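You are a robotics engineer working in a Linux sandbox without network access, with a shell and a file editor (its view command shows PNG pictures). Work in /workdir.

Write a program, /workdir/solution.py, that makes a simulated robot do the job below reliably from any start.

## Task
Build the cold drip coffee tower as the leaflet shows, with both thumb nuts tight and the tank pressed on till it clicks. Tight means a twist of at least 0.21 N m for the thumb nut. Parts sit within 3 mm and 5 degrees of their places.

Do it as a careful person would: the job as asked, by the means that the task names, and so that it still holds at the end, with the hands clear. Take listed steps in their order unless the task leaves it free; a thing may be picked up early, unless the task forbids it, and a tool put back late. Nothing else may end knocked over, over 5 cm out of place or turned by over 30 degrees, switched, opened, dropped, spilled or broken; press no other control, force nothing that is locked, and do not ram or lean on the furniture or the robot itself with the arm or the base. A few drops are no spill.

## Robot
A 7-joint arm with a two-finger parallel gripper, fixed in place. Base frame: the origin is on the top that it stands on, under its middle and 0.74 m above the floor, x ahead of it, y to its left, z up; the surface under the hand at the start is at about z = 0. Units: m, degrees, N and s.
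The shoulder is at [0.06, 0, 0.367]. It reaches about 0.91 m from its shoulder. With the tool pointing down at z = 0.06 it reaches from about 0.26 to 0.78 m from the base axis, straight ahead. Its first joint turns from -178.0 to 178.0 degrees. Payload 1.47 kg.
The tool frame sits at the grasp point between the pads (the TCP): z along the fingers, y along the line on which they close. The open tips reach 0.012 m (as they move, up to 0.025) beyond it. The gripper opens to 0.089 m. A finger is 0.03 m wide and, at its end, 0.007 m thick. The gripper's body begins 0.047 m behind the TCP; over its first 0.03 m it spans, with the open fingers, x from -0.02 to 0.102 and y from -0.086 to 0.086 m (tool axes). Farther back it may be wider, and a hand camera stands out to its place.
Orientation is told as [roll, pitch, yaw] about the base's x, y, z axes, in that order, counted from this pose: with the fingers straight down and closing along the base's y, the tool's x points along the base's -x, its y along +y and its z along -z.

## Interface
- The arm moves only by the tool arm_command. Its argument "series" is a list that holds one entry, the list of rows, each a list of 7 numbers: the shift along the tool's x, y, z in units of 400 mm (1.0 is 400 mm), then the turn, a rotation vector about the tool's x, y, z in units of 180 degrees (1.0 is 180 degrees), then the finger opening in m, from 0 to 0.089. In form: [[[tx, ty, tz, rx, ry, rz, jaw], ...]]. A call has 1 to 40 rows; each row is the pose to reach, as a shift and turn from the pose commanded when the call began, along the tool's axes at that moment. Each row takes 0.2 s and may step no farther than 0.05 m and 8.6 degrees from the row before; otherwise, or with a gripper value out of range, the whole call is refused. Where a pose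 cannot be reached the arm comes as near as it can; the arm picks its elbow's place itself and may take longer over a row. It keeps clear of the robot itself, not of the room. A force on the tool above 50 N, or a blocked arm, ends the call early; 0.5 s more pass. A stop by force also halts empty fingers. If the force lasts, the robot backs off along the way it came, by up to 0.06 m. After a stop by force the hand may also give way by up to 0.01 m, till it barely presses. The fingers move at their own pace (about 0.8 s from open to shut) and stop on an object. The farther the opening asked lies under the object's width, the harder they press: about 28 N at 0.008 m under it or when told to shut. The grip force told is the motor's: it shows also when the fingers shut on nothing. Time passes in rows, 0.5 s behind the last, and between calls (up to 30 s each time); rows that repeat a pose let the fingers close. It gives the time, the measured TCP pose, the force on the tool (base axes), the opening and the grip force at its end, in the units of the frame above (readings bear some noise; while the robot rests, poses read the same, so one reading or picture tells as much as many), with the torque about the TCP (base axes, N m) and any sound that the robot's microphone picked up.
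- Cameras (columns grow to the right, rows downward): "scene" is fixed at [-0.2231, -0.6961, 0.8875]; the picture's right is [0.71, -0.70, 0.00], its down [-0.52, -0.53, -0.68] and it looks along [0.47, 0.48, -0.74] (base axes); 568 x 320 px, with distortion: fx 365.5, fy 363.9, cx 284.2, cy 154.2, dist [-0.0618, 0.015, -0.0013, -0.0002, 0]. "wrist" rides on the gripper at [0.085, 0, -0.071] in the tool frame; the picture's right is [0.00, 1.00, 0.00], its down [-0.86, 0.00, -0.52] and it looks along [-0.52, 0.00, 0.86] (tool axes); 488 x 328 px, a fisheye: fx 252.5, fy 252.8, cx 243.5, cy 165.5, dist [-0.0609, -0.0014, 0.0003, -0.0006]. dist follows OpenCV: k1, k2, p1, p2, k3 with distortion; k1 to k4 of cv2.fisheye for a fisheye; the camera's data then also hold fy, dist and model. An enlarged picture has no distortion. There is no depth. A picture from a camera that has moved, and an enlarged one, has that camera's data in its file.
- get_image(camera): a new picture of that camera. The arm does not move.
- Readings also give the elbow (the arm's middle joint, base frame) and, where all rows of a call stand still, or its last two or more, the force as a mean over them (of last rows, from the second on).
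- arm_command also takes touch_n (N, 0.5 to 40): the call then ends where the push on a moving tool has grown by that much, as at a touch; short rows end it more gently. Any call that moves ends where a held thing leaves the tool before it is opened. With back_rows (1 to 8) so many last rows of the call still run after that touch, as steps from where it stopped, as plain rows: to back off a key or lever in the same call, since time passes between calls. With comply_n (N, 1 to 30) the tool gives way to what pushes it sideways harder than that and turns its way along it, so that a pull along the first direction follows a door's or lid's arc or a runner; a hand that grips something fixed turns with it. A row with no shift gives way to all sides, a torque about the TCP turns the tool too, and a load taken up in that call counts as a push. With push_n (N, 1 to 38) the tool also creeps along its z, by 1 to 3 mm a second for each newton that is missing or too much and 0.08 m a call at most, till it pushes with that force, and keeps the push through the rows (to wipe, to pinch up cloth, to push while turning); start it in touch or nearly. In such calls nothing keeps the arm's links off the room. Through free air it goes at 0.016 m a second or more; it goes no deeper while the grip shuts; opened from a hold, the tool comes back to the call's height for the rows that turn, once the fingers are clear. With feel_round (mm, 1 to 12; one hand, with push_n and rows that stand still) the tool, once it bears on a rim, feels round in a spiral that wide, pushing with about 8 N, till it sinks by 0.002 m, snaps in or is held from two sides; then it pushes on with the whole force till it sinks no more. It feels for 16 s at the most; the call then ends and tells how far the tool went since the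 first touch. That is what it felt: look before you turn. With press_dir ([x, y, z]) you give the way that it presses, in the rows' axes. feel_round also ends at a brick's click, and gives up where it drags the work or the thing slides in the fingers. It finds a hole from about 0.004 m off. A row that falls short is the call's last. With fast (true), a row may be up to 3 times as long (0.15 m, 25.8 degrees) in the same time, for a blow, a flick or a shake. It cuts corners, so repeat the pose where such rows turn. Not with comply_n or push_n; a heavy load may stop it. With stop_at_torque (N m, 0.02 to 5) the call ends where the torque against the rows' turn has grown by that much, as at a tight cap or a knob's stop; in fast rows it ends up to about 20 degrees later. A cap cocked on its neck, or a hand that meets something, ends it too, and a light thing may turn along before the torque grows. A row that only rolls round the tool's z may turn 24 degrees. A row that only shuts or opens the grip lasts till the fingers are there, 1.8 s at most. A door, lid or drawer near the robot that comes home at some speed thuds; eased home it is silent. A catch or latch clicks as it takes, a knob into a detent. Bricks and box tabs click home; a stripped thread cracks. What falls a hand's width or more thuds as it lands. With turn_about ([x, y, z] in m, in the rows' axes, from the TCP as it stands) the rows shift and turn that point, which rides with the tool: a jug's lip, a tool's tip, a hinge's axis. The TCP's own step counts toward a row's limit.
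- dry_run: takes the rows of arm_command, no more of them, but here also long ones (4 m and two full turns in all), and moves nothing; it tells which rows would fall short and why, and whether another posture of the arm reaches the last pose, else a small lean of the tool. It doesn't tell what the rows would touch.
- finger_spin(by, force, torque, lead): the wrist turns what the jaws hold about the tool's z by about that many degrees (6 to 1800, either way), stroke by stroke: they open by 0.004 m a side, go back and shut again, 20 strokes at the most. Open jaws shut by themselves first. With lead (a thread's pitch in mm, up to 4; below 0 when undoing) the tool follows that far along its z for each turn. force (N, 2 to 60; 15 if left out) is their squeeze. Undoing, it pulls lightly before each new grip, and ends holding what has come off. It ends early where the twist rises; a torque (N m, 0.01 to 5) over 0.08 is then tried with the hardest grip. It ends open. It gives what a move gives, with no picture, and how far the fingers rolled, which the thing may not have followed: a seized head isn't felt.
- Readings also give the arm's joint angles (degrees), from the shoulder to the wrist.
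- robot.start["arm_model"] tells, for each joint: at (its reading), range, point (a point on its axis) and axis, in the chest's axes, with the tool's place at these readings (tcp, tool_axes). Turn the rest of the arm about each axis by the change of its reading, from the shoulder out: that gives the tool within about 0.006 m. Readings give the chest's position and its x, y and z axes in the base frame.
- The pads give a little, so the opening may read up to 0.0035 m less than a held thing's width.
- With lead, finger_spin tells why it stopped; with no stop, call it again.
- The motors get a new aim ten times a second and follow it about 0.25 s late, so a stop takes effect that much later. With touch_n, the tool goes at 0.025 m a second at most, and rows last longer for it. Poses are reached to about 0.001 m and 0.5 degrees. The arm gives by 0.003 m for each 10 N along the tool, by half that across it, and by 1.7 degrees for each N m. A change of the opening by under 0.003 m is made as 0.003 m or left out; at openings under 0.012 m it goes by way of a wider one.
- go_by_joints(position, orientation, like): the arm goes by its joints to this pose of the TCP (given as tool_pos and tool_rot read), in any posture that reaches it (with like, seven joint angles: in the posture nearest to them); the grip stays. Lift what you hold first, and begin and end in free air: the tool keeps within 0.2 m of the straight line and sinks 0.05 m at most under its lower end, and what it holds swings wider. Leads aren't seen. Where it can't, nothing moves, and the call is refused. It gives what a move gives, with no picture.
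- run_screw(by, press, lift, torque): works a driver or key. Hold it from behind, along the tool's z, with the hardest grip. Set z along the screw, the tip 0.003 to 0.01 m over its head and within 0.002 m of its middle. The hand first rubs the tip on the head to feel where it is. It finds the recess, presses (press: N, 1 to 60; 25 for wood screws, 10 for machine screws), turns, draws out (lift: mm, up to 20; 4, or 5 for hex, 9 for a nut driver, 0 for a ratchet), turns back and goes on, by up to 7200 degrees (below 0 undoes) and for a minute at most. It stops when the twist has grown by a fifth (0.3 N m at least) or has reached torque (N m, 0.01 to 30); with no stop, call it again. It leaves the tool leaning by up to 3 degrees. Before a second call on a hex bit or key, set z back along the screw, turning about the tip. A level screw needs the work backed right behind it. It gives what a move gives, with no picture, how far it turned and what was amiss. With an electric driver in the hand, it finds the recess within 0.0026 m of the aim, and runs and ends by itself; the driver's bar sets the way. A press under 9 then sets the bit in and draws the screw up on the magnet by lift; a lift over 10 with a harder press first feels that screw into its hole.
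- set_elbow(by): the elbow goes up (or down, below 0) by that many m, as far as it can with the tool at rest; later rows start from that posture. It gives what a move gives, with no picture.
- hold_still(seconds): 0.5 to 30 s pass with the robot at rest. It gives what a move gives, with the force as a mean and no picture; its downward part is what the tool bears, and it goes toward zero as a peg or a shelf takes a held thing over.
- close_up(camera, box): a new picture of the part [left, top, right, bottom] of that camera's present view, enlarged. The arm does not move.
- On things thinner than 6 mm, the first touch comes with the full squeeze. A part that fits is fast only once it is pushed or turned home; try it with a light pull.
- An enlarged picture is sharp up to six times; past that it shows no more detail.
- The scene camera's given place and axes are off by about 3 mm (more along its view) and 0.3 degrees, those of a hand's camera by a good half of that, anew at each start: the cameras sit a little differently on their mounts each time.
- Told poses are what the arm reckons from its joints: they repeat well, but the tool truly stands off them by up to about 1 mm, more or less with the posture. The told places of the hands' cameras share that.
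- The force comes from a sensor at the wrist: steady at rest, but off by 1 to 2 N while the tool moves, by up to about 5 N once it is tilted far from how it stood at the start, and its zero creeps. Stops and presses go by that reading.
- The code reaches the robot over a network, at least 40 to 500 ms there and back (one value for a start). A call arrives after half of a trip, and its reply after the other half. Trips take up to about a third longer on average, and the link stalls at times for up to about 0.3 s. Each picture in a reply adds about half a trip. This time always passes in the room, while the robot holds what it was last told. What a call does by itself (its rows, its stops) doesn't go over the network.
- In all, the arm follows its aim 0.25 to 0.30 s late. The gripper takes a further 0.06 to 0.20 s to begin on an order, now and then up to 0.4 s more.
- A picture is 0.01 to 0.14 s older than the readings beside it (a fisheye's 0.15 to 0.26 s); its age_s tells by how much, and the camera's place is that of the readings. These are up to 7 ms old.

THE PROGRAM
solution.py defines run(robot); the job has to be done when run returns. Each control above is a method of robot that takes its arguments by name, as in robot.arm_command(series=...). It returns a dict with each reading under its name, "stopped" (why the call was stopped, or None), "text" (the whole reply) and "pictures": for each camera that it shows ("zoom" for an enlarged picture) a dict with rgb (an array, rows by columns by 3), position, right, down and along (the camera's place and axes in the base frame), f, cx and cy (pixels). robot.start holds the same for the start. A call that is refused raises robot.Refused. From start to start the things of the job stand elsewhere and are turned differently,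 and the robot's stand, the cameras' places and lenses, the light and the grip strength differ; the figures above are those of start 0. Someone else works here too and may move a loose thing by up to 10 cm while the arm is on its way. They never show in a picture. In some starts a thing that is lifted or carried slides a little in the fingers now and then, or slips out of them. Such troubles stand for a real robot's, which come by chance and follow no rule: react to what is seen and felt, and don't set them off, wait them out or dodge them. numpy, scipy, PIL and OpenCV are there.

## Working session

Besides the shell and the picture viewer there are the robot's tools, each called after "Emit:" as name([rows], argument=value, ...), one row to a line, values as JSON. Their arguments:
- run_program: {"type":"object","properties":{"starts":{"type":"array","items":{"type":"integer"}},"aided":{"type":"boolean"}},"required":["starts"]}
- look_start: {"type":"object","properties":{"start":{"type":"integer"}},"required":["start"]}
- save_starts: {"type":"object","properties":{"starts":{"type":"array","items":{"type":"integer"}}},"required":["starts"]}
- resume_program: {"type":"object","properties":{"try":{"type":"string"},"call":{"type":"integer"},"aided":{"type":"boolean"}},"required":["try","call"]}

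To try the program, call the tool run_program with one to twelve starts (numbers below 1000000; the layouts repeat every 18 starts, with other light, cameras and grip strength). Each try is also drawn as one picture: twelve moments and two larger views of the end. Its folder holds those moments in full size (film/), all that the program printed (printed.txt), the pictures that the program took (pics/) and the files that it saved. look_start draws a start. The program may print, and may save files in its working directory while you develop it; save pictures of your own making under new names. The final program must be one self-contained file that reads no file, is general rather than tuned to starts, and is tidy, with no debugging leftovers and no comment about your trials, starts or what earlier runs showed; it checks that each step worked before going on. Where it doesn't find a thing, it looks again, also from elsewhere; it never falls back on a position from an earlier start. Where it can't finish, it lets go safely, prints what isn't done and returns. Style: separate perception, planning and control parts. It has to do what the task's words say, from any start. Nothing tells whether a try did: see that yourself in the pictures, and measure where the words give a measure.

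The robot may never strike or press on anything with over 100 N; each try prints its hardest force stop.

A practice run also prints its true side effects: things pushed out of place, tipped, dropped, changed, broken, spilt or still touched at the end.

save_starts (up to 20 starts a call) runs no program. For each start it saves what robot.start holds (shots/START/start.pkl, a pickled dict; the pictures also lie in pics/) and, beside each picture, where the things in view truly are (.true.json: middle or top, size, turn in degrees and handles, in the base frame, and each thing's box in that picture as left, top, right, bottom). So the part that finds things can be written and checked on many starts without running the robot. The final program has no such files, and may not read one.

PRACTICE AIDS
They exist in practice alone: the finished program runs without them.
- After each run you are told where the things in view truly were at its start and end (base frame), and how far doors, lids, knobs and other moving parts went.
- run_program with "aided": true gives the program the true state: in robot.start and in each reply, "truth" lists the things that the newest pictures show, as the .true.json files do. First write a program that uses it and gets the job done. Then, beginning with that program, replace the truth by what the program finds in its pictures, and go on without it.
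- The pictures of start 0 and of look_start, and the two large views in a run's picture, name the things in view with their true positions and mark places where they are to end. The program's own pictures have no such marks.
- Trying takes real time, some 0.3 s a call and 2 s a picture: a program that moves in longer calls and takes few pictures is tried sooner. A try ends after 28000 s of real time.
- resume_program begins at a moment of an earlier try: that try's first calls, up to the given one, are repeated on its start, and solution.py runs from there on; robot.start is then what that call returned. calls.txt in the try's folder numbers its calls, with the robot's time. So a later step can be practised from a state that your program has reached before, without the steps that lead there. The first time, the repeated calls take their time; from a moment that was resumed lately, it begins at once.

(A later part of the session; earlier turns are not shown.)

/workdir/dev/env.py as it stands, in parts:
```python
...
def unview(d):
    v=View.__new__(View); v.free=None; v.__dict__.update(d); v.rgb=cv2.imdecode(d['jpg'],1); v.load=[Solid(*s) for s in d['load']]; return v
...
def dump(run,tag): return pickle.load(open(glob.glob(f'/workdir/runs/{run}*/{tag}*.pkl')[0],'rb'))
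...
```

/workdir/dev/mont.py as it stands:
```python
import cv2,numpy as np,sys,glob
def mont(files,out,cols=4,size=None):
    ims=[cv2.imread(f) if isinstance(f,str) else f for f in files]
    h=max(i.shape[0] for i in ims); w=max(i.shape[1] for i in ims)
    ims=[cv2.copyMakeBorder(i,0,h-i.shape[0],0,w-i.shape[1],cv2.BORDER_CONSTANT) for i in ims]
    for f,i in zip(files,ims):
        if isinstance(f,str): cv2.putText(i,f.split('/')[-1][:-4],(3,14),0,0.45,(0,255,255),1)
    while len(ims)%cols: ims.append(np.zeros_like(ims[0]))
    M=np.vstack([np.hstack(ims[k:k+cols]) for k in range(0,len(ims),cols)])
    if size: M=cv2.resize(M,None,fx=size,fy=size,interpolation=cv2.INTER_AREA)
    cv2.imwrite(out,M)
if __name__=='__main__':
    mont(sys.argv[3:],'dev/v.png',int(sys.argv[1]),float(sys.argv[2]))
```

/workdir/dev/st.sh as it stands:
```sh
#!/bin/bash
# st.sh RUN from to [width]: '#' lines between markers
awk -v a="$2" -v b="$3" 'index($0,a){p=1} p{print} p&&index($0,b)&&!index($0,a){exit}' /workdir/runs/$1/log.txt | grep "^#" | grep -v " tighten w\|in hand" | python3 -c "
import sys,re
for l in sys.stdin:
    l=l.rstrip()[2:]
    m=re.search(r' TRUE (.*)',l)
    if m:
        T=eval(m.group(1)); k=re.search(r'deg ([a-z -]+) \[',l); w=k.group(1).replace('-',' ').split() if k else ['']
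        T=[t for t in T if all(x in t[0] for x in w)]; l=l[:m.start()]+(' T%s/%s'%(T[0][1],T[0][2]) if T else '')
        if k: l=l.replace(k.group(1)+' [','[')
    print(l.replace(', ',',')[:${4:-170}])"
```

```bash
cd /workdir; cat src/32_fit.py; cat dev/show.py
```

```text
# ======================================================================================
# Perception: fitting a part's model to the edges in pictures
# ======================================================================================

# How far a thing is likely to be from where it is expected: along three axes (m) and about them (degrees).
SHIFTED = (0.003, 0.003, 0.0007, 0, 0, 2.5)
OFFSET = (0.002, 0.002, 0.0007, 0, 0, 0)
PROPPED = (0.003, 0.003, 0.001, 5, 5, 5)
GRIPPED = (0.001, 0.001, 0, 0, 0, 1.5)
HELD = (0.0008, 0.0008, 0, 0, 0, 0)
TURNED = (0.0012, 0.0012, 0, 0, 0, 4)
SLID = (0.005, 0.0002, 0.005, 0, 5, 0)
SEATED = (0.0012, 0.0012, 0.0008, 0, 0, 0.6)
LEANING = (0.001, 0.001, 0.001, 2, 2, 0)
LOOSENED = (0.002, 0.002, 0.004, 0, 0, 0)
TIPPED = (0.003, 0.003, 0.004, 5, 5, 4)


@dataclass
class Edges:
    """Points on a thing's edges in one view. Normals lie square to the line of sight and point outward."""
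    points: np.ndarray
    tangents: np.ndarray
    normals: np.ndarray
    materials: np.ndarray
    outer: np.ndarray


def visible_edges(thing, view, screens=()):
    """The edges of thing that neither it, nor the hand, nor the screening solids hide."""
    solids = thing.solids
    bodies = [s.grown(-0.0003, 0.0002) for s in solids]
    found = []
    for k, solid in enumerate(solids + [mark.moved(thing.at) for mark in thing.kind.marks]):
        points, tangents, outer = solid.edges(view.eye, thing.kind.edge_step)
        seen, outer = view.inside(points), outer & (solid.material != "rim")
        for body in bodies[:k] + bodies[k + 1:]:
            entry = body.entry(view.eye, points)
            if body.material != "glass":
                seen &= entry > (0.994 if solid.material == "rim" else 1.0)
            if body.material == solid.material:
                outer &= np.isinf(entry)
        normals = unit(np.cross(tangents, points - view.eye))
        normals *= np.sign(((points - solid.at[:3, 3]) * normals).sum(1, keepdims=True) + 1e-12)
        found.append([column[seen] for column in (points, tangents, normals, np.full(len(points), solid.material), outer)])
    columns = [np.concatenate(column) for column in zip(*found)]
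    seen = np.ones(len(columns[0]), bool)
    for screen in [s.grown(0.0008, 0.0008) for s in view.hand + view.load] + [s for s in screens if s.material != "glass"]:
        seen &= screen.entry(view.eye, columns[0]) > 1
    return Edges(*(column[seen] for column in columns))


def colour_response(view, edges, offsets):
    """Along each outline point's normal: how well the part's material ends there."""
    span = max(2, int(round(0.006 / (offsets[1] - offsets[0]))))
    wider = np.linspace(-1, 1, len(offsets) + 2 * span) * (offsets[-1] + span * (offsets[1] - offsets[0]))
    pixels = view.project(edges.points[:, None] + edges.normals[:, None] * wider[:, None])
    like, used = np.zeros(pixels.shape[:2], np.float32), np.zeros(len(pixels), bool)
    for material in set(edges.materials[edges.outer]) & set(view.materials):
        rows = edges.outer & (edges.materials == material)
        like[rows], used[rows] = view.sample(view.materials[material], pixels[rows]), True
    step = np.r_[np.ones(span), 0, -np.ones(span)] / span
    return ndimage.correlate1d(like, step, axis=1)[:, span:-span].clip(0), used


def edge_response(view, edges, offsets):
    """Along each point's normal: how clearly an edge runs there."""
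    distance = np.linalg.norm(edges.points - view.eye, axis=1).mean()
    blur = max(offsets[1] - offsets[0], distance / view.focal[0])
    across = edges.points[:, None] + edges.normals[:, None] * offsets[:, None]
    levels = sum(view.sample(view.levels, view.project(across + edges.tangents[:, None] * blur * k))
                 for k in (-1.5, -0.5, 0.5, 1.5)) / 4
    sigma = blur / (offsets[1] - offsets[0])
    slope = ndimage.gaussian_filter1d(levels, sigma, axis=1, order=1, mode="nearest") * sigma * 2.5
    strength = np.linalg.norm(slope + 0.8 * (slope - slope.mean(2, keepdims=True)), axis=2)
    crest = strength / (ndimage.maximum_filter1d(strength, 2 * int(2 * sigma + 0.5) + 1, axis=1) + 1e-6)
    noise = 3.5 * view.grain * np.linalg.norm(np.exp(-np.maximum(levels, 1.8)), axis=2)
    return strength ** 2 / (strength ** 2 + noise ** 2 + 0.07 ** 2) * crest ** 4, np.ones(len(strength), bool)


def climb(responses, offsets, rates, slack):
    """The small motion that brings the edges onto the best responses, and the mean response there.

    Rates tell how each point moves along its normal with each freedom; slack is how far each is likely to go."""
    reach, rows, rates = offsets[-1], np.arange(len(rates)), rates * slack
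    spacing = offsets[1] - offsets[0]

    def worth(motions, blur):
        smooth = np.pad(ndimage.gaussian_filter1d(responses, blur, axis=1), ((0, 0), (1, 1)))
        columns = np.rint((motions @ rates.T + reach) / spacing).astype(int).clip(-1, len(offsets)) + 1
        return smooth[rows, columns].mean(1) * np.exp(-0.02 * (motions ** 2).sum(1))

    spread = np.minimum(1.2, 0.7 * reach / (np.abs(rates).max(0) + 1e-9))
    trials = np.random.default_rng(0).normal(size=(500, len(slack))) * spread * np.linspace(0, 1, 500)[:, None] ** 0.5
    motions = trials[np.argsort(-worth(trials, 2.5))[:5]]
    for motion in motions:
        for window in np.array([4, 3, 3, 2, 2, 1.5, 1.5, 1.2]) * spacing:
            near = responses * np.exp(-0.5 * ((offsets - (rates @ motion)[:, None]) / window) ** 2)
            peak = near.max(1)
            weights = peak ** 2 / window ** 2 / 4
            wanted = near ** 2 @ offsets / ((near ** 2).sum(1) + 1e-12)
            motion[:] = np.linalg.solve(rates.T * weights @ rates + np.eye(len(slack)), rates.T @ (weights * wanted))
    scores = worth(motions, 0.8)
    return motions[scores.argmax()] * slack, scores.max()


def nudged(T, frame, motion):
    """T after a small motion (shift, then rotation vector) along and about the axes of frame."""
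    return frame @ pose(motion[:3], Rotation.from_rotvec(motion[3:]).as_matrix()) @ inverse(frame) @ T


def edge_rates(edges, frame):
    arms = np.cross(edges.points - frame[:3, 3], edges.normals)
    return np.hstack([edges.normals @ frame[:3, :3], arms @ frame[:3, :3]])


def fit(thing, views, slack, reaches, respond=edge_response, screens=(), frame=None):
    """The thing moved to where it matches the views best, and how well it matches (0 to 1).

    Slack (three in m, three in degrees) counts along the axes of frame: by default the base's, at the thing."""
    slack = np.array(slack) * (1, 1, 1, *np.radians([1, 1, 1])) + 1e-7
    score = 0.0
    for reach in reaches:
        offsets, about = np.linspace(-reach, reach, 41), pose(thing.middle) if frame is None else frame
        responses, rates = [], []
        for view in views:
            edges = visible_edges(thing, view, screens)
            if len(edges.points) > 5:
                response, used = respond(view, edges, offsets)
                responses.append(response[used])
                rates.append(edge_rates(edges, about)[used])
        if sum(map(len, rates)) < 12:
            return thing, 0.0
        motion, score = climb(np.vstack(responses), offsets, np.vstack(rates), slack)
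        thing = Thing(thing.kind, nudged(thing.at, about, motion))
    return thing, score


def calibrate(base, looks):
    """The wrist camera's mounting error and the base's pose, from looks (lists of views) from several sides."""
    error, likely = np.eye(4), np.r_[[0.0017] * 3, [0.003] * 3, 0.01, 0.01, 0.0007, 0.001, 0.001, 0.05]
    total = np.zeros(12)
    for reaches, slack in (((0.007, 0.003), 0.003), ((0.002, 0.001), 0.001), ((0.001,), 0.0005)):
        rates, wanted = [], []
        for views in looks:
            views = [view.mount(error) for view in views]
            seen, score = fit(base, views, (slack,) * 3 + (150 * slack,) * 3, reaches)
            for view in views:
                edges = visible_edges(base, view)
                weights = score / (0.0003 + 0.001 * np.linalg.norm(edges.points - view.eye, axis=1))
                rates.append(np.hstack([-edge_rates(edges, view.at), edge_rates(edges, base.at)]) * weights[:, None])
                moved = apply(seen.at @ inverse(base.at), edges.points) - edges.points
                wanted.append((moved * edges.normals).sum(1) * weights)
        rates, wanted = np.vstack(rates), np.concatenate(wanted)
        step = least_squares(lambda p: np.r_[rates @ p - wanted, (total + p) / likely], np.zeros(12),
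                             loss="soft_l1", x_scale=likely).x
        total += step
        error, base = nudged(error, error, step[:6]), Thing(base.kind, nudged(base.at, base.at, step[6:]))
    return error, Thing(base.kind, pose(base.at[:3, 3], turn(Z, bearing(base.at[:3, 0]))))


def colour_share(thing, views, screens=()):
    """How well the colours of thing end at its outline (0 to 1)."""
    shares = [np.zeros(1)]
    for view in views:
        edges = visible_edges(thing, view, screens)
        if len(edges.points) > 5:
            response, used = colour_response(view, edges, np.linspace(-0.001, 0.001, 5))
            shares.append(response[used, 2])
    return np.concatenate(shares).mean()


def local_fit(thing, views, slack, screens=(), frame=None):
    """The thing fitted to the views, and how well they bear it out; None and 0 if they don't.

    It is tried where it is expected, and where edges or colours farther off draw it."""
    views, reach = [view for view in views if view is not None], 3.5 * max(slack[:3])
    starts = [thing] + [fit(thing, views, slack, (reach, reach / 2.5), respond, screens, frame)[0]
                        for respond in (edge_response, colour_response) if reach > 0.004]
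    fine = np.minimum(slack, (0.0012, 0.0012, 0.0012, 2, 2, 2))
    fits = [fit(start, views, fine, (0.0025, 0.001), edge_response, screens, frame)[0] for start in starts]
    shares = [evidence(seen, views, screens)[0] for seen in fits]
    worths = [(share + 0.5 * colour_share(seen, views, screens)) * (share > convincing(thing.kind) - 0.05)
              for seen, share in zip(fits, shares)]
    return (fits[int(np.argmax(worths))], max(worths)) if max(worths) > 0 else (None, 0.0)


def convincing(kind):
    """The share of its edges that a part shows at least, where it truly is."""
    return 0.47 if kind.clear else 0.7


def borne_out(thing, views, screens=()):
    return evidence(thing, views, screens)[0] > convincing(thing.kind) - 0.05


def evidence(thing, views, screens=()):
    """How well the views show the edges of thing (0 to 1), and the mean length of these edges."""
    found = [(view, visible_edges(thing, view, screens)) for view in views]
    responses = [edge_response(view, edges, np.linspace(-0.002, 0.002, 41))[0][:, 16:25].max(1)
                 for view, edges in found if len(edges.points) > 5]
    if not responses:
        return 0.0, 0.0
    return np.concatenate(responses).mean(), sum(map(len, responses)) * thing.kind.edge_step / len(views)
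# show.py run tag [tag..] : overlays (green fit, red prior) of dumped fits
exec(open('/workdir/dev/env.py').read())
ims=[]; run=sys.argv[1]
for tag in sys.argv[2:]:
    if tag.startswith('0'): run=tag; continue
    d=dump(run,tag); scr=[Solid(*s) for s in d.get('screens',[])]
    things=[(TH(d['fit']),(0,255,0))] if 'fit' in d else [(TH(t),(0,255,0)) for t in d['found']]
    for v in d['views'][:int(os.environ.get('NV',4))]:
        im=overlay(unview(v),things,1,scr); k=380/max(im.shape[:2]); im=cv2.resize(im,None,fx=k,fy=k,interpolation=cv2.INTER_AREA)
        im=np.pad(im,((0,380-im.shape[0]),(0,380-im.shape[1]),(0,0))); cv2.putText(im,tag,(2,12),0,0.45,(0,0,255),1); ims.append(im)
mont(ims,'dev/v.png',min(4,len(ims)),1.0)
```

```bash
cd /workdir; export OMP_NUM_THREADS=1 OPENBLAS_NUM_THREADS=1; python3 dev/show.py 026_start134 d064 d065; python3 - <<'E'
exec(open('/workdir/dev/env.py').read())
d=dump('026_start134','d065'); v=unview(d['views'][0]); print(v.grain, v.rgb.shape, v.rgb.mean((0,1)))
im=cv2.imread('dev/v.png'); raw=cv2.resize(v.rgb[...,::-1],None,fx=380/max(v.rgb.shape[:2]),fy=380/max(v.rgb.shape[:2])); raw=np.pad(raw,((0,380-raw.shape[0]),(0,380-raw.shape[1]),(0,0)))
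cv2.imwrite('dev/v.png',np.hstack([im,raw]))
E
cat src/30_view.py | sed -n 1,95p
```

```text
0.61452776 (488, 488, 3) [52.2995 49.2002 50.4132]

# ======================================================================================
# Perception: pictures
# ======================================================================================

class View:
    """A picture with its camera. For the wrist camera, opening tells where the fingers hide the view.

    Load are the solids of a part in the hand. Free, if set, marks the pixels that known things don't account for."""

    def __init__(self, picture, opening=None):
        self.rgb = picture["rgb"]
        self.size = np.array(self.rgb.shape[1::-1])
        self.focal = np.array([picture["f"], picture.get("fy", picture["f"])])
        self.centre = np.array([picture["cx"], picture["cy"]])
        self.lens, self.bend = picture.get("model"), picture.get("dist")
        axes = np.column_stack([picture["right"], picture["down"], picture["along"]])
        self.told = pose(picture["position"], Rotation.from_matrix(axes).as_matrix())
        self.at = self.told
        self.opening, self.load, self.tint, self.free = opening, [], None, None

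    def mount(self, error):
        """Puts the camera where it truly sits; error is its pose in the frame that the robot tells."""
        self.at = self.told @ error
        return self

    @cached_property
    def levels(self):
        """Log brightness, in which shade changes differences little."""
        return np.log(self.rgb.astype(np.float32) + 6)

    @cached_property
    def grain(self):
        """How much the pixels scatter, in steps of brightness."""
        rgb = self.rgb.astype(np.float32)
        return 1.48 * np.median(np.abs(cv2.GaussianBlur(rgb, (0, 0), 1) - cv2.GaussianBlur(rgb, (0, 0), 2)))

    @cached_property
    def materials(self):
        return materials(self, self.tint)

    @property
    def tool(self):
        return self.told @ inverse(CAMERA)

    @property
    def eye(self):
        return self.at[:3, 3]

    def project(self, points):
        p = (points - self.eye) @ self.at[:3, :3]
        if self.lens == "fisheye":
            r = np.hypot(p[..., 0], p[..., 1]) + 1e-9
            t = np.arctan2(r, p[..., 2])
            k, t2 = self.bend, np.minimum(t * t, 2.0)
            xy = p[..., :2] * (t * (1 + t2 * (k[0] + t2 * (k[1] + t2 * (k[2] + t2 * k[3])))) / r)[..., None]
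        else:
            xy = p[..., :2] / np.maximum(p[..., 2:], 1e-4)
            if self.bend is not None:
                r2 = np.minimum((xy * xy).sum(-1, keepdims=True), 4.0)
                xy = xy * (1 + r2 * (self.bend[0] + r2 * self.bend[1]))
        return self.centre + self.focal * xy

    def sample(self, image, pixels):
        """The image's values at these pixels, zero outside."""
        flat = np.clip(pixels.reshape(-1, 2), -10, 4000).astype(np.float32)
        padded = np.zeros((-(-len(flat) // 1024) * 1024, 2), np.float32)
        padded[:len(flat)] = flat
        values = cv2.remap(image, padded.reshape(-1, 1024, 2), None, cv2.INTER_LINEAR)
        return values.reshape(len(padded), -1)[:len(flat)].reshape(pixels.shape[:-1] + image.shape[2:])

    def paint(self, mask, solids, value):
        for solid in solids:
            points = solid.skin(np.clip(max(solid.half[:2]) / 3, 0.004, 0.02))
            points = points[(points - self.eye) @ self.at[:3, 2] > 0.01]
            if len(points) > 2:
                outline = cv2.convexHull(np.rint(8 * np.clip(self.project(points), -3000, 3000)).astype(np.int32))
                cv2.fillConvexPoly(mask, outline, value, shift=3)

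    @cached_property
    def hand(self):
        """The hand's solids that may stand in the picture."""
        solids = [] if self.opening is None else finger_solids(self.opening) + palm_solids()[:1]
        return [s.moved(self.tool) for s in solids]

    def inside(self, points):
        pixels = self.project(points)
        inside = ((pixels > 2) & (pixels < self.size - 3)).all(-1) & (unit(points - self.eye) @ self.at[:3, 2] > 0.53)
        return inside if self.free is None or not pixels.size else inside & (self.sample(self.free, pixels) > 0.5)

    def open_pixels(self):
        """1 where the picture shows the room, 0 where the hand or the lens's rim is."""
        mask = np.ones(self.rgb.shape[:2], np.uint8)
        if self.lens == "fisheye":
            rows, columns = np.indices(mask.shape)
```

View /workdir/dev/v.png

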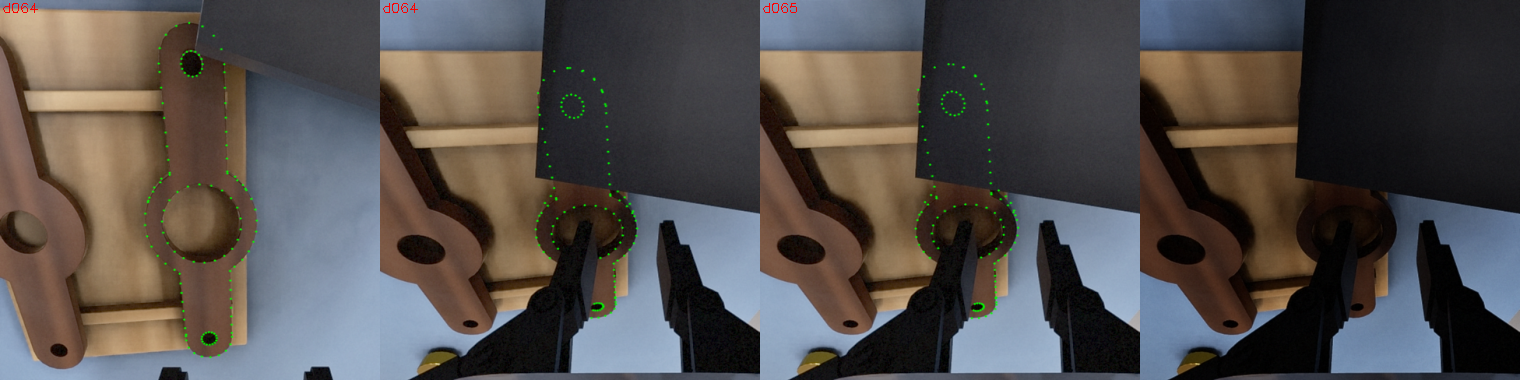

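```bash
cd /workdir; sed -n '/^class World/,$p' src/20_parts.py; grep -n "^STAND\|^POLE" -A3 src/10_robot.py; cat src/75_scout.py src/40_camera.py
```

```text
class World:
    """What is known of the room. Boards are low and may carry parts; fixtures are all else that stands there.

    Up to the level unknown, anything may stand anywhere on the table."""
    table: Solid
    unknown: float = 0.27
    fixtures: list = field(default_factory=list)
    boards: list = field(default_factory=list)
    base: Thing = None
    loose: list = field(default_factory=list)
    built: list = field(default_factory=list)

    def standing(self, without=None):
        things = [t for t in [self.base] + self.loose + self.built if t is not None and t is not without]
        return self.fixtures + [s for thing in things for s in thing.solids]

    def solids(self, without=None):
        depth, width, _ = self.table.half
        walls = [box((depth, depth + 1), (-2, 2), (0, 3)), box((-2, 2), (width, width + 1), (0, 3)),
                 box((-2, 2), (-width - 1, -width), (0, 3))]
        return [wall.moved(self.table.at) for wall in walls] + self.standing(without)

    def screens(self):
        """What hides missing parts in pictures. The base's plate does so only for those of its own wood."""
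        if self.base is None or any(s.material == "walnut" for kind in self.missing() for s in kind.solids):
            return STAND + self.standing()
        return STAND + self.standing(without=self.base) + self.base.solids[1:]

    def shunned(self):
        """What the arm keeps away from on its longer ways."""
        return self.solids() + [self.table.grown(0, self.unknown)]

    def board_solids(self):
        solids = [s for board in self.boards for s in board.solids]
        return solids + [peg.moved(board.at) for board in self.boards if board.kind is PEG_BOARD for peg in PEGS]

    def ground(self, points):
        """The level at which a part rests over each point."""
        level = np.zeros(points.shape[:-1])
        for board in filter(None, self.boards + [self.base]):
            over = (np.abs(apply(inverse(board.at), points)[..., :2]) < board.kind.solids[0].half[:2]).all(-1)
            level = np.where(over, board.kind.deck, level)
        return level

    def grounded(self, thing):
        """The thing set exactly on the ground, if it is near it."""
        over = thing.skin(0.004)[:, 2].min() - self.ground(thing.middle)
        return Thing(thing.kind, shifted(thing.at, -Z * over * (abs(over) < 0.003)))

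    def in_tower(self, thing):
        """Whether thing sits on one of the rods, or in the middle between them."""
        place = apply(inverse(self.base.at), thing.middle)
        return min(np.hypot(place[0] - x, place[1]) for x in (-ROD_X, 0, ROD_X)) < 0.015

    def loose_of(self, kind):
        return [thing for thing in self.loose if thing.kind is kind]

    def mate(self, step):
        return next(thing for thing in [self.base] + self.built if thing.kind is step.mate)

    def missing(self):
        """The kinds of the parts whose whereabouts are not known."""
        kinds = list(PARTS)
        for thing in self.built + self.loose:
            if thing.kind in kinds:
                kinds.remove(thing.kind)
        return kinds

    def admit(self, things):
        """Enters things as loose, as far as parts of their kinds are missing."""
        for thing in things:
            if thing.kind in self.missing():
                self.loose.append(self.grounded(thing))

    def move_tower(self, at):
        """Slides the base over the table to a new pose, with all that is built on it."""
        change = shifted(at, Z * (self.base.at - at)[2, 3]) @ inverse(self.base.at)
        for thing in [self.base] + self.built:
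            thing.at = change @ thing.at
10:STAND = [box((-0.135, 0.135), (-0.135, 0.215), (0.068, 0.1)), cylinder(0.125, (0.0, 0.07)),
11-         cylinder(0.064, (0.1, 0.3), 0.06)]
12:POLE = [cylinder(0.032, (0.1, 1.0), -0.095, 0.175), box((-0.15, 0.02), (0.1, 0.25), (0.78, 1.0))]
13-
14-
15-def finger_reach(opening):


# ======================================================================================
# Control: looking about
# ======================================================================================

class Scout:
    """Takes the camera about with an empty hand, and enters what it finds into the world."""

    def __init__(self, arm, camera, planner):
        self.arm, self.camera, self.planner, self.world = arm, camera, planner, planner.world
        self.sides = itertools.cycle((70, -70, 0, 135, -135))

    def visit(self, joints):
        """Goes to that posture, and tells whether it got there."""
        if joints is None:
            return False
        try:
            self.arm.set_jaw(OPEN)
            self.arm.travel(joints, hand_points(OPEN)[::3])
        except Trouble:
            return False
        return True

    def _pictures(self, postures):
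        postures = sorted((joints for joints in postures if joints is not None), key=lambda q: q[0] + q[2])
        return [self.camera.whole() for joints in postures if self.visit(joints)]

    def _survey(self, spin):
        """Pictures of the whole table."""
        depth, width, _ = self.world.table.half
        spots = [apply(self.world.table.at, (u * depth, v * width, 0.02))
                 for u in (-0.45, 0.4) for v in (-0.72, -0.36, 0, 0.36, 0.72)]
        outward = [(spot - SHOULDER) * (1, 1, 0) for spot in spots]
        spots = [spot - out + unit(out) * np.clip(np.linalg.norm(out), 0.2, 0.72) for spot, out in zip(spots, outward)]
        return self._pictures(self.planner.vantage(spot, 0.45, spin) for spot in spots)

    def _finder(self, views, ruled_out=()):
        return Finder(self.world, views, self.world.table.at[:3, 3], 1.0, ruled_out)

    def _find_leaflet(self, views):
        for foot in self._finder(views).guess([LEAFLET_FOOT]):
            facing = pose(axes=turn(Z, 180 * (foot.at[:3, 1] @ self.world.table.at[:3, 0] < 0)))
            leaflet = fit(Thing(LEAFLET, foot.at @ facing), views, (0.01, 0.01, 0.0005, 0.2, 0.2, 3), (0.025, 0.01, 0.005))[0]
            self.world.fixtures = leaflet.solids + [s.moved(leaflet.at) for s in LEAFLET_PROP]

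    def _calibrate(self):
        """Looks at the base from four sides, which shows how the camera sits on the hand."""
        base, looks = self.world.base, []
        yaws = [bearing(base.at[:3, 0]) + 45 + 90 * k for k in range(4)]
        for yaw in sorted(yaws, key=lambda yaw: wrap(180 + bearing(base.middle - SHOULDER) - yaw)):
            if self.visit(self.planner.posture(pose(base.at[:3, 3] + Z * 0.31, tool_axes(yaw)), hand_points(OPEN)[::3])):
                views = [self.camera.zoom(apply(base.at, (x, 0, ROD_TOP)), 0.02) for x in (-ROD_X, ROD_X)]
                views += [self.camera.zoom(apply(base.at, Z * PLATE_TOP), 0.06), self.camera.whole()]
                looks.append([view for view in views if view is not None])
        if len(looks) < 2:
            raise Trouble("the base cannot be looked at from enough sides")
        self.camera.error, self.world.base = calibrate(base, looks)

    def explore(self):
        """Finds the leaflet, the base, the boards and the parts."""
        self.arm.rise(0.36)
        views = []
        for spin in (0, 90, -90):
            views += self._survey(spin)
            self.camera.learn_tint(views)
            self._find_leaflet(views)
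            self.world.base = next(iter(self._finder(views).guess([BASE])), None)
            if self.world.fixtures and self.world.base:
                break
        else:
            raise Trouble("the base or the leaflet is not to be seen")
        self.world.unknown = 0.09
        self._calibrate()
        views = [view.mount(self.camera.error) for view in views]
        self.world.boards = self._finder(views).guess([PEG_BOARD, RACK])
        self._sift(views, self.world.table.at[:3, 3], 1.0)
        self._search_table(lambda missing: missing)
        self._turn_peg_board()

    def _turn_peg_board(self):
        """The pegs are on the side where the long sleeves stand."""
        for board in self.world.boards:
            sides = [apply(inverse(board.at), thing.middle)[1] for thing in self.world.loose_of(LONG_SLEEVE)]
            if board.kind is PEG_BOARD and sum(sides) < 0:
                board.at = board.at @ pose(axes=turn(Z, 180))

    def _inspect(self, guesses, spin):
        """Looks closely at each guess, and enters the parts that are truly there."""
        def screens(guess):
            return STAND + self.world.standing() + [s for other in guesses if other is not guess for s in other.solids]

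        def peak(guess):
            return guess.middle + Z * 0.002

        unbuilt = list(dict.fromkeys(PARTS[len(self.world.built):]))
        waiting = sorted(guesses, key=lambda guess: bearing(guess.middle - SHOULDER))
        while waiting:
            first = waiting.pop(0)
            joints = self.planner.vantage(peak(first), 0.36, spin, screens(first))
            if not self.visit(joints if joints is not None else self.planner.vantage(peak(first), 0.42, spin)):
                continue
            others = [guess for guess in waiting if self.camera.shows_well(guess, screens(guess))]
            for guess in [first] + others:
                view = self.camera.zoom(guess.skin(0.02), 0.03)
                if view is not None:
                    self.world.admit(Finder(self.world, [view], guess.middle, 0.035).identify(unbuilt, guess))
            waiting = [guess for guess in waiting if guess not in others]

    def _sift(self, views, around, radius, spin=0):
        """Inspects the spots where the views suggest a missing part, the likeliest first."""
        ruled_out = []
        for toppled, vague in ((False, 0), (False, 0), (True, 0), (False, 3)):
            if not self.world.missing() or not views:
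                break
            finder = Finder(self.world, views, around, radius, ruled_out)
            guesses = finder.guess([SOMETHING] * vague or self.world.missing(), toppled)
            self._inspect(guesses, spin)
            ruled_out += [guess.middle for guess in guesses]

    def _search_table(self, wanted):
        """Surveys the table from other sides as long as wanted(missing kinds) holds."""
        for _ in range(2):
            if wanted(self.world.missing()):
                spin = next(self.sides)
                self._sift(self._survey(spin), self.world.table.at[:3, 3], 1.0, spin)

    def search(self, kind, around):
        """Takes stock again round a point where a part went astray; if it is not there, on the whole table."""
        around = around * (1, 1, 0)
        self.world.loose = [t for t in self.world.loose if np.linalg.norm((t.middle - around)[:2]) > 0.12]
        views = self._pictures(self.planner.vantage(around, 0.42, spin) for spin in (0, 90, -90))
        self._sift(views, around, 0.25)
        self._search_table(lambda missing: kind in missing)

    def views_round(self, thing):
        """Enlarged pictures of a part on the tower, from two sides."""
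        top = apply(thing.at, Z * (thing.kind.height + 0.002))
        screens = [s for s in self.world.standing() if s.distance(top) > 0.005]
        return [self.camera.zoom(thing.skin(0.01), 0.02) for spin in (-45, 45)
                if self.visit(self.planner.vantage(top, 0.48, spin, screens))]

    def find_tower(self):
        """Finds the base again after it has been shifted."""
        base, unknown = self.world.base, self.world.unknown
        self.world.unknown = World.unknown
        views = self._pictures(self.planner.vantage(base.at[:3, 3], 0.52, spin) for spin in (0, 90, -90))
        self.world.unknown = unknown
        for guess in Finder(replace(self.world, base=None, built=[]), views, base.at[:3, 3], 0.2).guess([BASE]):
            guess.at = guess.at @ pose(axes=turn(Z, 180 * (guess.at[:3, 0] @ base.at[:3, 0] < 0)))
            self.world.move_tower(fit(guess, views, SHIFTED, (0.008, 0.003))[0].at)


class Camera:
    """Takes pictures with the wrist camera, and knows how it truly sits on the hand."""

    def __init__(self, robot, arm):
        self.robot, self.arm = robot, arm
        self.lens = View(robot.start["pictures"]["wrist"])
        self.mount, self.error, self.tint = inverse(arm.at) @ self.lens.told, np.eye(4), None

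    def _view(self, picture, load=()):
        view = View(picture, self.arm.opening).mount(self.error)
        view.tint, view.load = self.tint, list(load)
        self.arm.at = view.told @ inverse(self.mount)
        return view

    def learn_tint(self, views):
        self.tint = table_tint(views)
        for view in views:
            view.tint = self.tint

    def whole(self):
        self.arm.rest()
        return self._view(self.robot.get_image(camera="wrist")["pictures"]["wrist"])

    def sees(self, points):
        """Which of the points lie in the present view."""
        self.lens.at = self.arm.at @ self.mount @ self.error
        return self.lens.inside(points)

    def shows_well(self, thing, screens):
        """Whether thing is near, in full view, and seen from above but not straight down."""
        if not self.sees(thing.skin(0.03)).all():
            return False
        sight = thing.middle - self.lens.eye
        hand = [s.moved(self.arm.at).grown(0.006, 0.006) for s in finger_solids(self.arm.opening) + palm_solids()[:1]]
        return (np.linalg.norm(sight) < 0.45 and angle_between(sight, -Z) > 12 and angle_between(sight, self.lens.at[:3, 2]) < 30
                and not any(hidden(point, self.lens.eye, screens + hand) for point in (thing.middle, thing.at[:3, 3] + Z * 0.004)))

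    def zoom(self, points, margin, load=()):
        """An enlarged picture of the points, with a margin round them; None if too few of them are in view."""
        self.arm.rest()
        points = np.atleast_2d(points)
        seen = self.sees(points)
        if seen.mean() < 0.25:
            return None
        pixels = self.lens.project(points[seen])
        rim = margin * self.lens.focal[0] / np.linalg.norm(points[seen] - self.lens.eye, axis=1).min()
        middle, half = (pixels.min(0) + pixels.max(0)) / 2, np.maximum(np.ptp(pixels, axis=0) / 2 + rim, 40)
        corners = np.clip([middle - half, middle + half], 0, self.lens.size)
        return self._view(self.robot.close_up(camera="wrist", box=corners.ravel().tolist())["pictures"]["zoom"], load)
```

```bash
cd /workdir; grep -n "=== STEP\|RECOVER" runs/026_start135/log.txt | head -40 | cut -c1-150; dev/st.sh 026_start135 "=== STEP 13" "=== STEP 14" 200 | head -50
```

```text
118:# === STEP 0 long sleeve call 96
177:# === STEP 1 long sleeve call 137
232:# === STEP 2 carafe call 174
295:# === STEP 3 wide-hole shelf call 218
360:# === STEP 4 grounds cup call 264
417:# === STEP 5 stem filter call 303
473:# === STEP 6 short sleeve call 341
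534:# === STEP 7 short sleeve call 383
592:# === STEP 8 small-hole shelf call 423
656:# === STEP 9 collar call 468
718:# === STEP 10 collar call 511
780:# === STEP 11 thumb nut call 554
963:# === STEP 12 thumb nut call 702
976:# RECOVER Astray the thumb nut is not where it was
1172:# === STEP 13 drip valve call 868
1210:# RECOVER TowerShifted the small-hole shelf is not where it was
1273:# RECOVER TowerShifted the small-hole shelf is not where it was
1336:# RECOVER TowerShifted the small-hole shelf is not where it was
1399:# RECOVER TowerShifted the small-hole shelf is not where it was
1463:# RECOVER TowerShifted the small-hole shelf is not where it was
1526:# RECOVER TowerShifted the small-hole shelf is not where it was
1588:# RECOVER TowerShifted the small-hole shelf is not where it was
1614:# RECOVER Astray the hand cannot bring the drip valve to its place
1631:# RECOVER Astray the hand cannot bring the drip valve to its place
1647:# RECOVER Astray the hand cannot bring the drip valve to its place
1663:# RECOVER Astray the hand cannot bring the drip valve to its place
1679:# RECOVER Astray the hand cannot bring the drip valve to its place
1695:# RECOVER Astray the hand cannot bring the drip valve to its place
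1711:# RECOVER Astray the hand cannot bring the drip valve to its place
1727:# RECOVER Astray the hand cannot bring the drip valve to its place
1743:# RECOVER Astray the hand cannot bring the drip valve to its place
1759:# RECOVER Astray the hand cannot bring the drip valve to its place
1775:# RECOVER Astray the hand cannot bring the drip valve to its place
1791:# RECOVER Astray the hand cannot bring the drip valve to its place
1807:# RECOVER Astray the hand cannot bring the drip valve to its place
1823:# RECOVER Astray the hand cannot bring the drip valve to its place
1839:# RECOVER Astray the hand cannot bring the drip valve to its place
1855:# RECOVER Astray the hand cannot bring the drip valve to its place
=== STEP 13 drip valve call 868
move 0.2s drip valve [352.7,-84.3,20.0] t0.0 y0.0 hold 0 room 49.6 spot None
d231 _sight w1.45 ev0.98 len0.26 d [0.8,-1.1,-0.2] 0.0deg [353.5,-85.4,19.8] t0.0 y165.0  T[0.354,-0.086,0.02]/0
d232 _sight w1.45 ev0.97 len0.27 d [0.8,-1.2,-0.3] 0.0deg [353.5,-85.5,19.7] t0.0 y165.0  T[0.354,-0.086,0.02]/0
d233 _gripped w1.41 ev0.94 len0.22 d [-0.1,0.1,-0.0] 0.0deg [353.5,-84.9,20.0] t0.0 y165.0  T[0.354,-0.086,0.02]/1
d234 _fit_slid w1.41 ev0.94 len0.22 d [-0.6,0.2,-0.7] 0.4deg [352.8,-84.8,19.3] t0.4 y165.0  T[0.354,-0.086,0.02]/1
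d235 _fit_held w1.39 ev0.92 len0.22 d [-0.1,0.1,0.1] 0.0deg [353.0,-84.3,140.2] t0.0 y165.0  T[0.354,-0.085,0.14]/1
d236 _fit_slid w1.40 ev0.93 len0.22 d [-0.9,0.2,-0.8] 0.4deg [352.1,-84.2,139.3] t0.4 y165.0  T[0.354,-0.085,0.14]/1
d237 _fit_held w1.40 ev0.93 len0.22 d [-0.1,0.0,0.1] 0.0deg [352.3,-84.2,139.5] t0.4 y165.0  T[0.354,-0.085,0.14]/1
d238 _sight_seat REJECT ev0.45 len0.40 d [0.0,0.0,0.0] 0.0deg [257.1,-186.0,221.3] t0.0 y132.3  T[0.256,-0.187,0.217]/0
RECOVER TowerShifted the small-hole shelf is not where it was
d239 _fit_held w1.39 ev0.92 len0.22 d [-0.0,0.0,0.0] 0.0deg [0.2,-340.2,140.0] t0.2 y79.9  T[0.0,-0.341,0.14]/1
d240 _fit_slid w1.40 ev0.93 len0.22 d [0.1,0.8,-0.7] 0.6deg [0.4,-339.4,139.2] t0.3 y79.9  T[0.0,-0.341,0.14]/1
d241 _fit_held w1.40 ev0.92 len0.22 d [-0.1,0.1,0.1] 0.0deg [0.3,-339.5,139.4] t0.1 y79.9  T[0.0,-0.341,0.14]/1
guess 0.5s 1 False base [255.6,-185.6,121.5] t0.0 y131.5
move 0.1s drip valve [0.0,-340.0,20.0] t0.0 y80.0 hold 0 room 60.0 spot None
d242 _sight w1.43 ev0.97 len0.26 d [-0.1,-0.4,-0.5] 0.0deg [-0.1,-340.4,19.5] t0.0 y80.0  T[-0.001,-0.342,0.02]/0
d243 _sight w1.43 ev0.95 len0.27 d [-0.1,-0.3,-1.1] 0.0deg [-0.1,-340.3,18.9] t0.0 y80.0  T[-0.001,-0.342,0.02]/0
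d244 _gripped w1.38 ev0.91 len0.22 d [-0.2,-1.1,-0.0] 0.0deg [-0.3,-341.4,20.0] t0.0 y80.0  T[-0.001,-0.342,0.02]/0
d245 _fit_slid w1.42 ev0.94 len0.22 d [0.2,1.0,-0.8] 0.6deg [-0.1,-340.4,19.2] t0.6 y80.0  T[-0.001,-0.342,0.02]/0
d246 _fit_held w1.36 ev0.89 len0.22 d [0.0,0.1,0.1] 0.0deg [0.0,-341.0,139.8] t0.3 y80.1  T[0.0,-0.342,0.14]/0
d247 _fit_slid w1.42 ev0.94 len0.22 d [0.2,1.3,-1.1] 0.8deg [0.2,-339.8,138.7] t1.0 y80.1  T[0.0,-0.342,0.14]/0
d248 _fit_held w1.41 ev0.94 len0.22 d [-0.0,0.0,0.0] 0.0deg [0.2,-340.0,139.0] t0.9 y80.1  T[0.0,-0.342,0.14]/0
d249 _sight_seat REJECT ev0.36 len0.53 d [0.0,0.0,0.0] 0.0deg [256.4,-185.6,224.7] t0.0 y131.3  T[0.256,-0.187,0.217]/0
RECOVER TowerShifted the small-hole shelf is not where it was
d250 _fit_held w1.37 ev0.91 len0.22 d [0.0,0.1,0.1] 0.0deg [0.6,-340.4,140.2] t0.3 y80.0  T[0.0,-0.341,0.14]/0
d251 _fit_slid w1.43 ev0.95 len0.22 d [0.2,1.2,-1.1] 0.8deg [0.8,-339.3,139.1] t0.6 y80.0  T[0.0,-0.341,0.14]/0
d252 _fit_held w1.42 ev0.94 len0.22 d [-0.0,0.0,0.0] 0.0deg [0.7,-339.5,139.4] t0.4 y80.0  T[0.0,-0.341,0.14]/0
guess 0.4s 1 False base [255.8,-185.5,121.5] t0.0 y131.6
move 0.1s drip valve [0.0,-340.0,20.0] t0.0 y80.0 hold 0 room 60.0 spot None
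d253 _sight w1.44 ev0.97 len0.26 d [0.2,0.4,-0.6] 0.0deg [0.2,-339.6,19.4] t0.0 y80.0  T[0.0,-0.341,0.02]/0
d254 _sight w1.42 ev0.94 len0.27 d [0.2,0.6,-1.3] 0.0deg [0.2,-339.4,18.7] t0.0 y80.0  T[0.0,-0.341,0.02]/0
d255 _gripped w1.38 ev0.90 len0.22 d [-0.1,-0.7,-0.0] 0.0deg [0.2,-340.1,20.0] t0.0 y80.0  T[0.0,-0.341,0.02]/0
d256 _fit_slid w1.41 ev0.92 len0.22 d [0.2,0.9,-0.8] 0.6deg [0.3,-339.3,19.2] t0.6 y80.0  T[0.0,-0.341,0.02]/0
d257 _fit_held w1.37 ev0.90 len0.22 d [0.0,0.0,0.0] 0.0deg [0.9,-339.6,140.2] t0.0 y80.0  T[0.0,-0.34,0.14]/0
d258 _fit_slid w1.42 ev0.94 len0.22 d [0.2,1.2,-1.1] 0.7deg [1.0,-338.4,139.1] t0.7 y80.0  T[0.0,-0.34,0.14]/0
d259 _fit_held w1.42 ev0.94 len0.22 d [0.0,0.0,0.0] 0.0deg [1.0,-338.7,139.5] t0.6 y80.0  T[0.0,-0.34,0.14]/0
d260 _sight_seat REJECT ev0.33 len0.50 d [0.0,0.0,0.0] 0.0deg [256.8,-185.7,231.5] t0.0 y131.3  T[0.256,-0.187,0.217]/0
RECOVER TowerShifted the small-hole shelf is not where it was
d261 _fit_held w1.35 ev0.88 len0.22 d [0.0,0.0,0.0] 0.0deg [0.9,-340.1,140.3] t0.2 y80.2  T[0.001,-0.341,0.14]/0
d262 _fit_slid w1.41 ev0.93 len0.22 d [0.1,1.1,-0.9] 0.8deg [1.0,-339.0,139.4] t0.7 y80.2  T[0.001,-0.341,0.14]/0
d263 _fit_held w1.41 ev0.93 len0.22 d [-0.0,0.0,0.0] 0.0deg [1.0,-339.2,139.6] t0.5 y80.2  T[0.001,-0.341,0.14]/0
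guess 0.5s 1 False base [255.6,-185.3,121.5] t0.0 y131.3
move 0.1s drip valve [0.0,-340.0,20.0] t0.0 y80.0 hold 0 room 60.0 spot None
d264 _sight w1.43 ev0.96 len0.26 d [0.3,-0.0,-0.6] 0.0deg [0.3,-340.0,19.4] t0.0 y80.0  T[0.0,-0.341,0.02]/0
d265 _sight w1.44 ev0.96 len0.27 d [0.4,-0.1,-0.4] 0.0deg [0.4,-340.1,19.6] t0.0 y80.0  T[0.0,-0.341,0.02]/0
d266 _gripped w1.39 ev0.91 len0.22 d [0.1,-0.2,-0.0] 0.0deg [0.7,-340.3,20.0] t0.0 y80.0  T[0.001,-0.341,0.02]/0
d267 _fit_slid w1.41 ev0.93 len0.22 d [0.1,0.6,-0.5] 0.5deg [0.8,-339.7,19.5] t0.5 y80.0  T[0.001,-0.341,0.02]/0
d268 _fit_held w1.38 ev0.92 len0.22 d [-0.0,0.0,0.0] 0.0deg [0.9,-341.0,139.6] t0.0 y80.0  T[0.0,-0.342,0.14]/0
d269 _fit_slid w1.42 ev0.94 len0.22 d [0.1,0.9,-0.7] 0.5deg [1.1,-340.1,138.9] t0.5 y80.0  T[0.0,-0.342,0.14]/0Exception ignored on flushing sys.stdout:
BrokenPipeError: [Errno 32] Broken pipe
```

```bash
cd /workdir; sed -n 1,95p src/00_head.py; grep -n "=== STEP\|RECOVER" runs/026_start137/log.txt | head -20 | cut -c1-150; dev/st.sh 026_start137 "=== STEP 11" "=== STEP 12" 200 2>/dev/null | grep -v "_fit_held\|_fit_slid\|_sight w\|_gripped" | head -24
```

```text
"""Builds the cold drip coffee tower with a 7-joint arm and a wrist camera.

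The file has five parts: geometry, the parts' models, perception, planning and control.
The job itself, in the leaflet's order, stands at the end. Units are m, N and degrees.
"""
from contextlib import suppress
from copy import copy
from dataclasses import dataclass, field, replace
from functools import cached_property, lru_cache
import heapq
import itertools

import cv2
import numpy as np
from scipy import ndimage
from scipy.optimize import least_squares
from scipy.spatial import ConvexHull
from scipy.spatial.transform import Rotation


class Trouble(Exception):
    """A step did not work out; the message says how."""


# ======================================================================================
# Geometry: poses are 4 x 4 matrices
# ======================================================================================

X, Y, Z = np.eye(3)
TOOL_DOWN = np.diag([-1.0, 1.0, -1.0])


def unit(v):
    return v / np.maximum(np.linalg.norm(v, axis=-1, keepdims=True), 1e-12)


def turn(axis, degrees):
    return Rotation.from_rotvec(np.asarray(axis, float) * degrees, degrees=True).as_matrix()


def pose(position=(0, 0, 0), axes=np.eye(3)):
    T = np.eye(4)
    T[:3, :3], T[:3, 3] = axes, position
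    return T


def inverse(T):
    return pose(-T[:3, :3].T @ T[:3, 3], T[:3, :3].T)


def apply(T, points):
    return np.asarray(points) @ T[:3, :3].T + T[:3, 3]


def shifted(T, by):
    return pose(T[:3, 3] + by, T[:3, :3])


def heading(degrees):
    return np.array([np.cos(np.radians(degrees)), np.sin(np.radians(degrees)), 0.0])


def bearing(v):
    return np.degrees(np.arctan2(v[1], v[0]))


def wrap(degrees, period=360.0):
    return (degrees + period / 2) % period - period / 2


def angle_between(a, b):
    return np.degrees(np.arccos(np.clip(unit(a) @ unit(b), -1, 1)))


def turn_between(a, b):
    """The smallest rotation that takes direction a to direction b."""
    axis = np.cross(a, b)
    return turn(unit(axis) if np.linalg.norm(axis) > 1e-9 else X, angle_between(a, b))


def tool_axes(yaw, pitch=0.0, roll=0.0):
    """The tool's axes; a positive pitch raises the camera's side of the hand."""
    return turn(Z, yaw) @ turn(Y, pitch) @ turn(X, roll) @ TOOL_DOWN


def between(A, B, share):
    spin = Rotation.from_matrix(A[:3, :3].T @ B[:3, :3]).as_rotvec()
    return pose(A[:3, 3] + share * (B[:3, 3] - A[:3, 3]),
                A[:3, :3] @ Rotation.from_rotvec(share * spin).as_matrix())


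def gap(A, B):
    """Distance and angle between two poses."""
    spin = Rotation.from_matrix(A[:3, :3].T @ B[:3, :3]).magnitude()
    return np.linalg.norm(A[:3, 3] - B[:3, 3]), np.degrees(spin)
117:# === STEP 0 long sleeve call 95
175:# === STEP 1 long sleeve call 135
232:# === STEP 2 carafe call 174
286:# === STEP 3 wide-hole shelf call 209
350:# === STEP 4 grounds cup call 254
407:# === STEP 5 stem filter call 293
462:# === STEP 6 short sleeve call 330
525:# === STEP 7 short sleeve call 374
585:# === STEP 8 small-hole shelf call 415
666:# RECOVER Trouble the small-hole shelf has slid in the fingers
746:# === STEP 9 collar call 529
810:# === STEP 10 collar call 574
874:# === STEP 11 thumb nut call 619
912:# RECOVER TowerShifted the base is not where it was
977:# RECOVER TowerShifted the base is not where it was
1039:# RECOVER TowerShifted the base is not where it was
1042:# RECOVER Trouble there is no free way for the arm
1045:# RECOVER Trouble there is no free way for the arm
1048:# RECOVER Trouble there is no free way for the arm
1051:# RECOVER Trouble there is no free way for the arm
=== STEP 11 thumb nut call 619
move 0.6s thumb nut [489.0,-133.1,17.5] t0.0 y0.0 hold 0 room 12.8 spot None
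d193 _sight_seat w1.23 ev0.80 len0.90 d [-0.7,0.8,0.7] 0.1deg [139.8,-229.5,120.2] t0.0 y137.9  T[0.14,-0.231,0.122]/0
d194 _sight_seat REJECT ev0.43 len0.03 d [0.0,0.0,0.0] 0.0deg [139.8,-229.5,115.5] t0.0 y137.6 
RECOVER TowerShifted the base is not where it was
guess 0.5s 1 False base [141.2,-226.4,121.5] t0.0 y137.1
move 0.3s thumb nut [556.7,-148.4,7.5] t0.0 y-0.0 hold 0 room 20.8 spot None
d205 _sight_seat REJECT ev0.26 len1.01 d [0.0,0.0,0.0] 0.0deg [140.5,-228.3,109.6] t0.0 y136.9  T[0.14,-0.231,0.122]/0
d206 _sight_seat REJECT ev0.00 len0.00 d [0.0,0.0,0.0] 0.0deg rods [140.5,-228.3,89.0] t0.0 y135.3
RECOVER TowerShifted the base is not where it was
guess 0.5s 1 False base [140.9,-226.6,121.5] t0.0 y137.4
move 0.2s thumb nut [-40.0,-300.0,7.5] t0.0 y71.6 hold 0 room 27.2 spot None
d217 _sight_seat REJECT ev0.24 len0.12 d [0.0,0.0,0.0] 0.0deg [140.2,-228.5,65.2] t0.0 y133.3 
d218 _sight_seat REJECT ev0.00 len0.00 d [0.0,0.0,0.0] 0.0deg rods [140.2,-228.5,18.8] t0.0 y124.9
RECOVER TowerShifted the base is not where it was
!! travel Trouble there is no free way for the arm
!! _recover Trouble there is no free way for the arm
RECOVER Trouble there is no free way for the arm
!! travel Trouble there is no free way for the arm
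!! _recover Trouble there is no free way for the arm
RECOVER Trouble there is no free way for the arm
!! travel Trouble there is no free way for the arm
!! _recover Trouble there is no free way for the arm
RECOVER Trouble there is no free way for the arm
```

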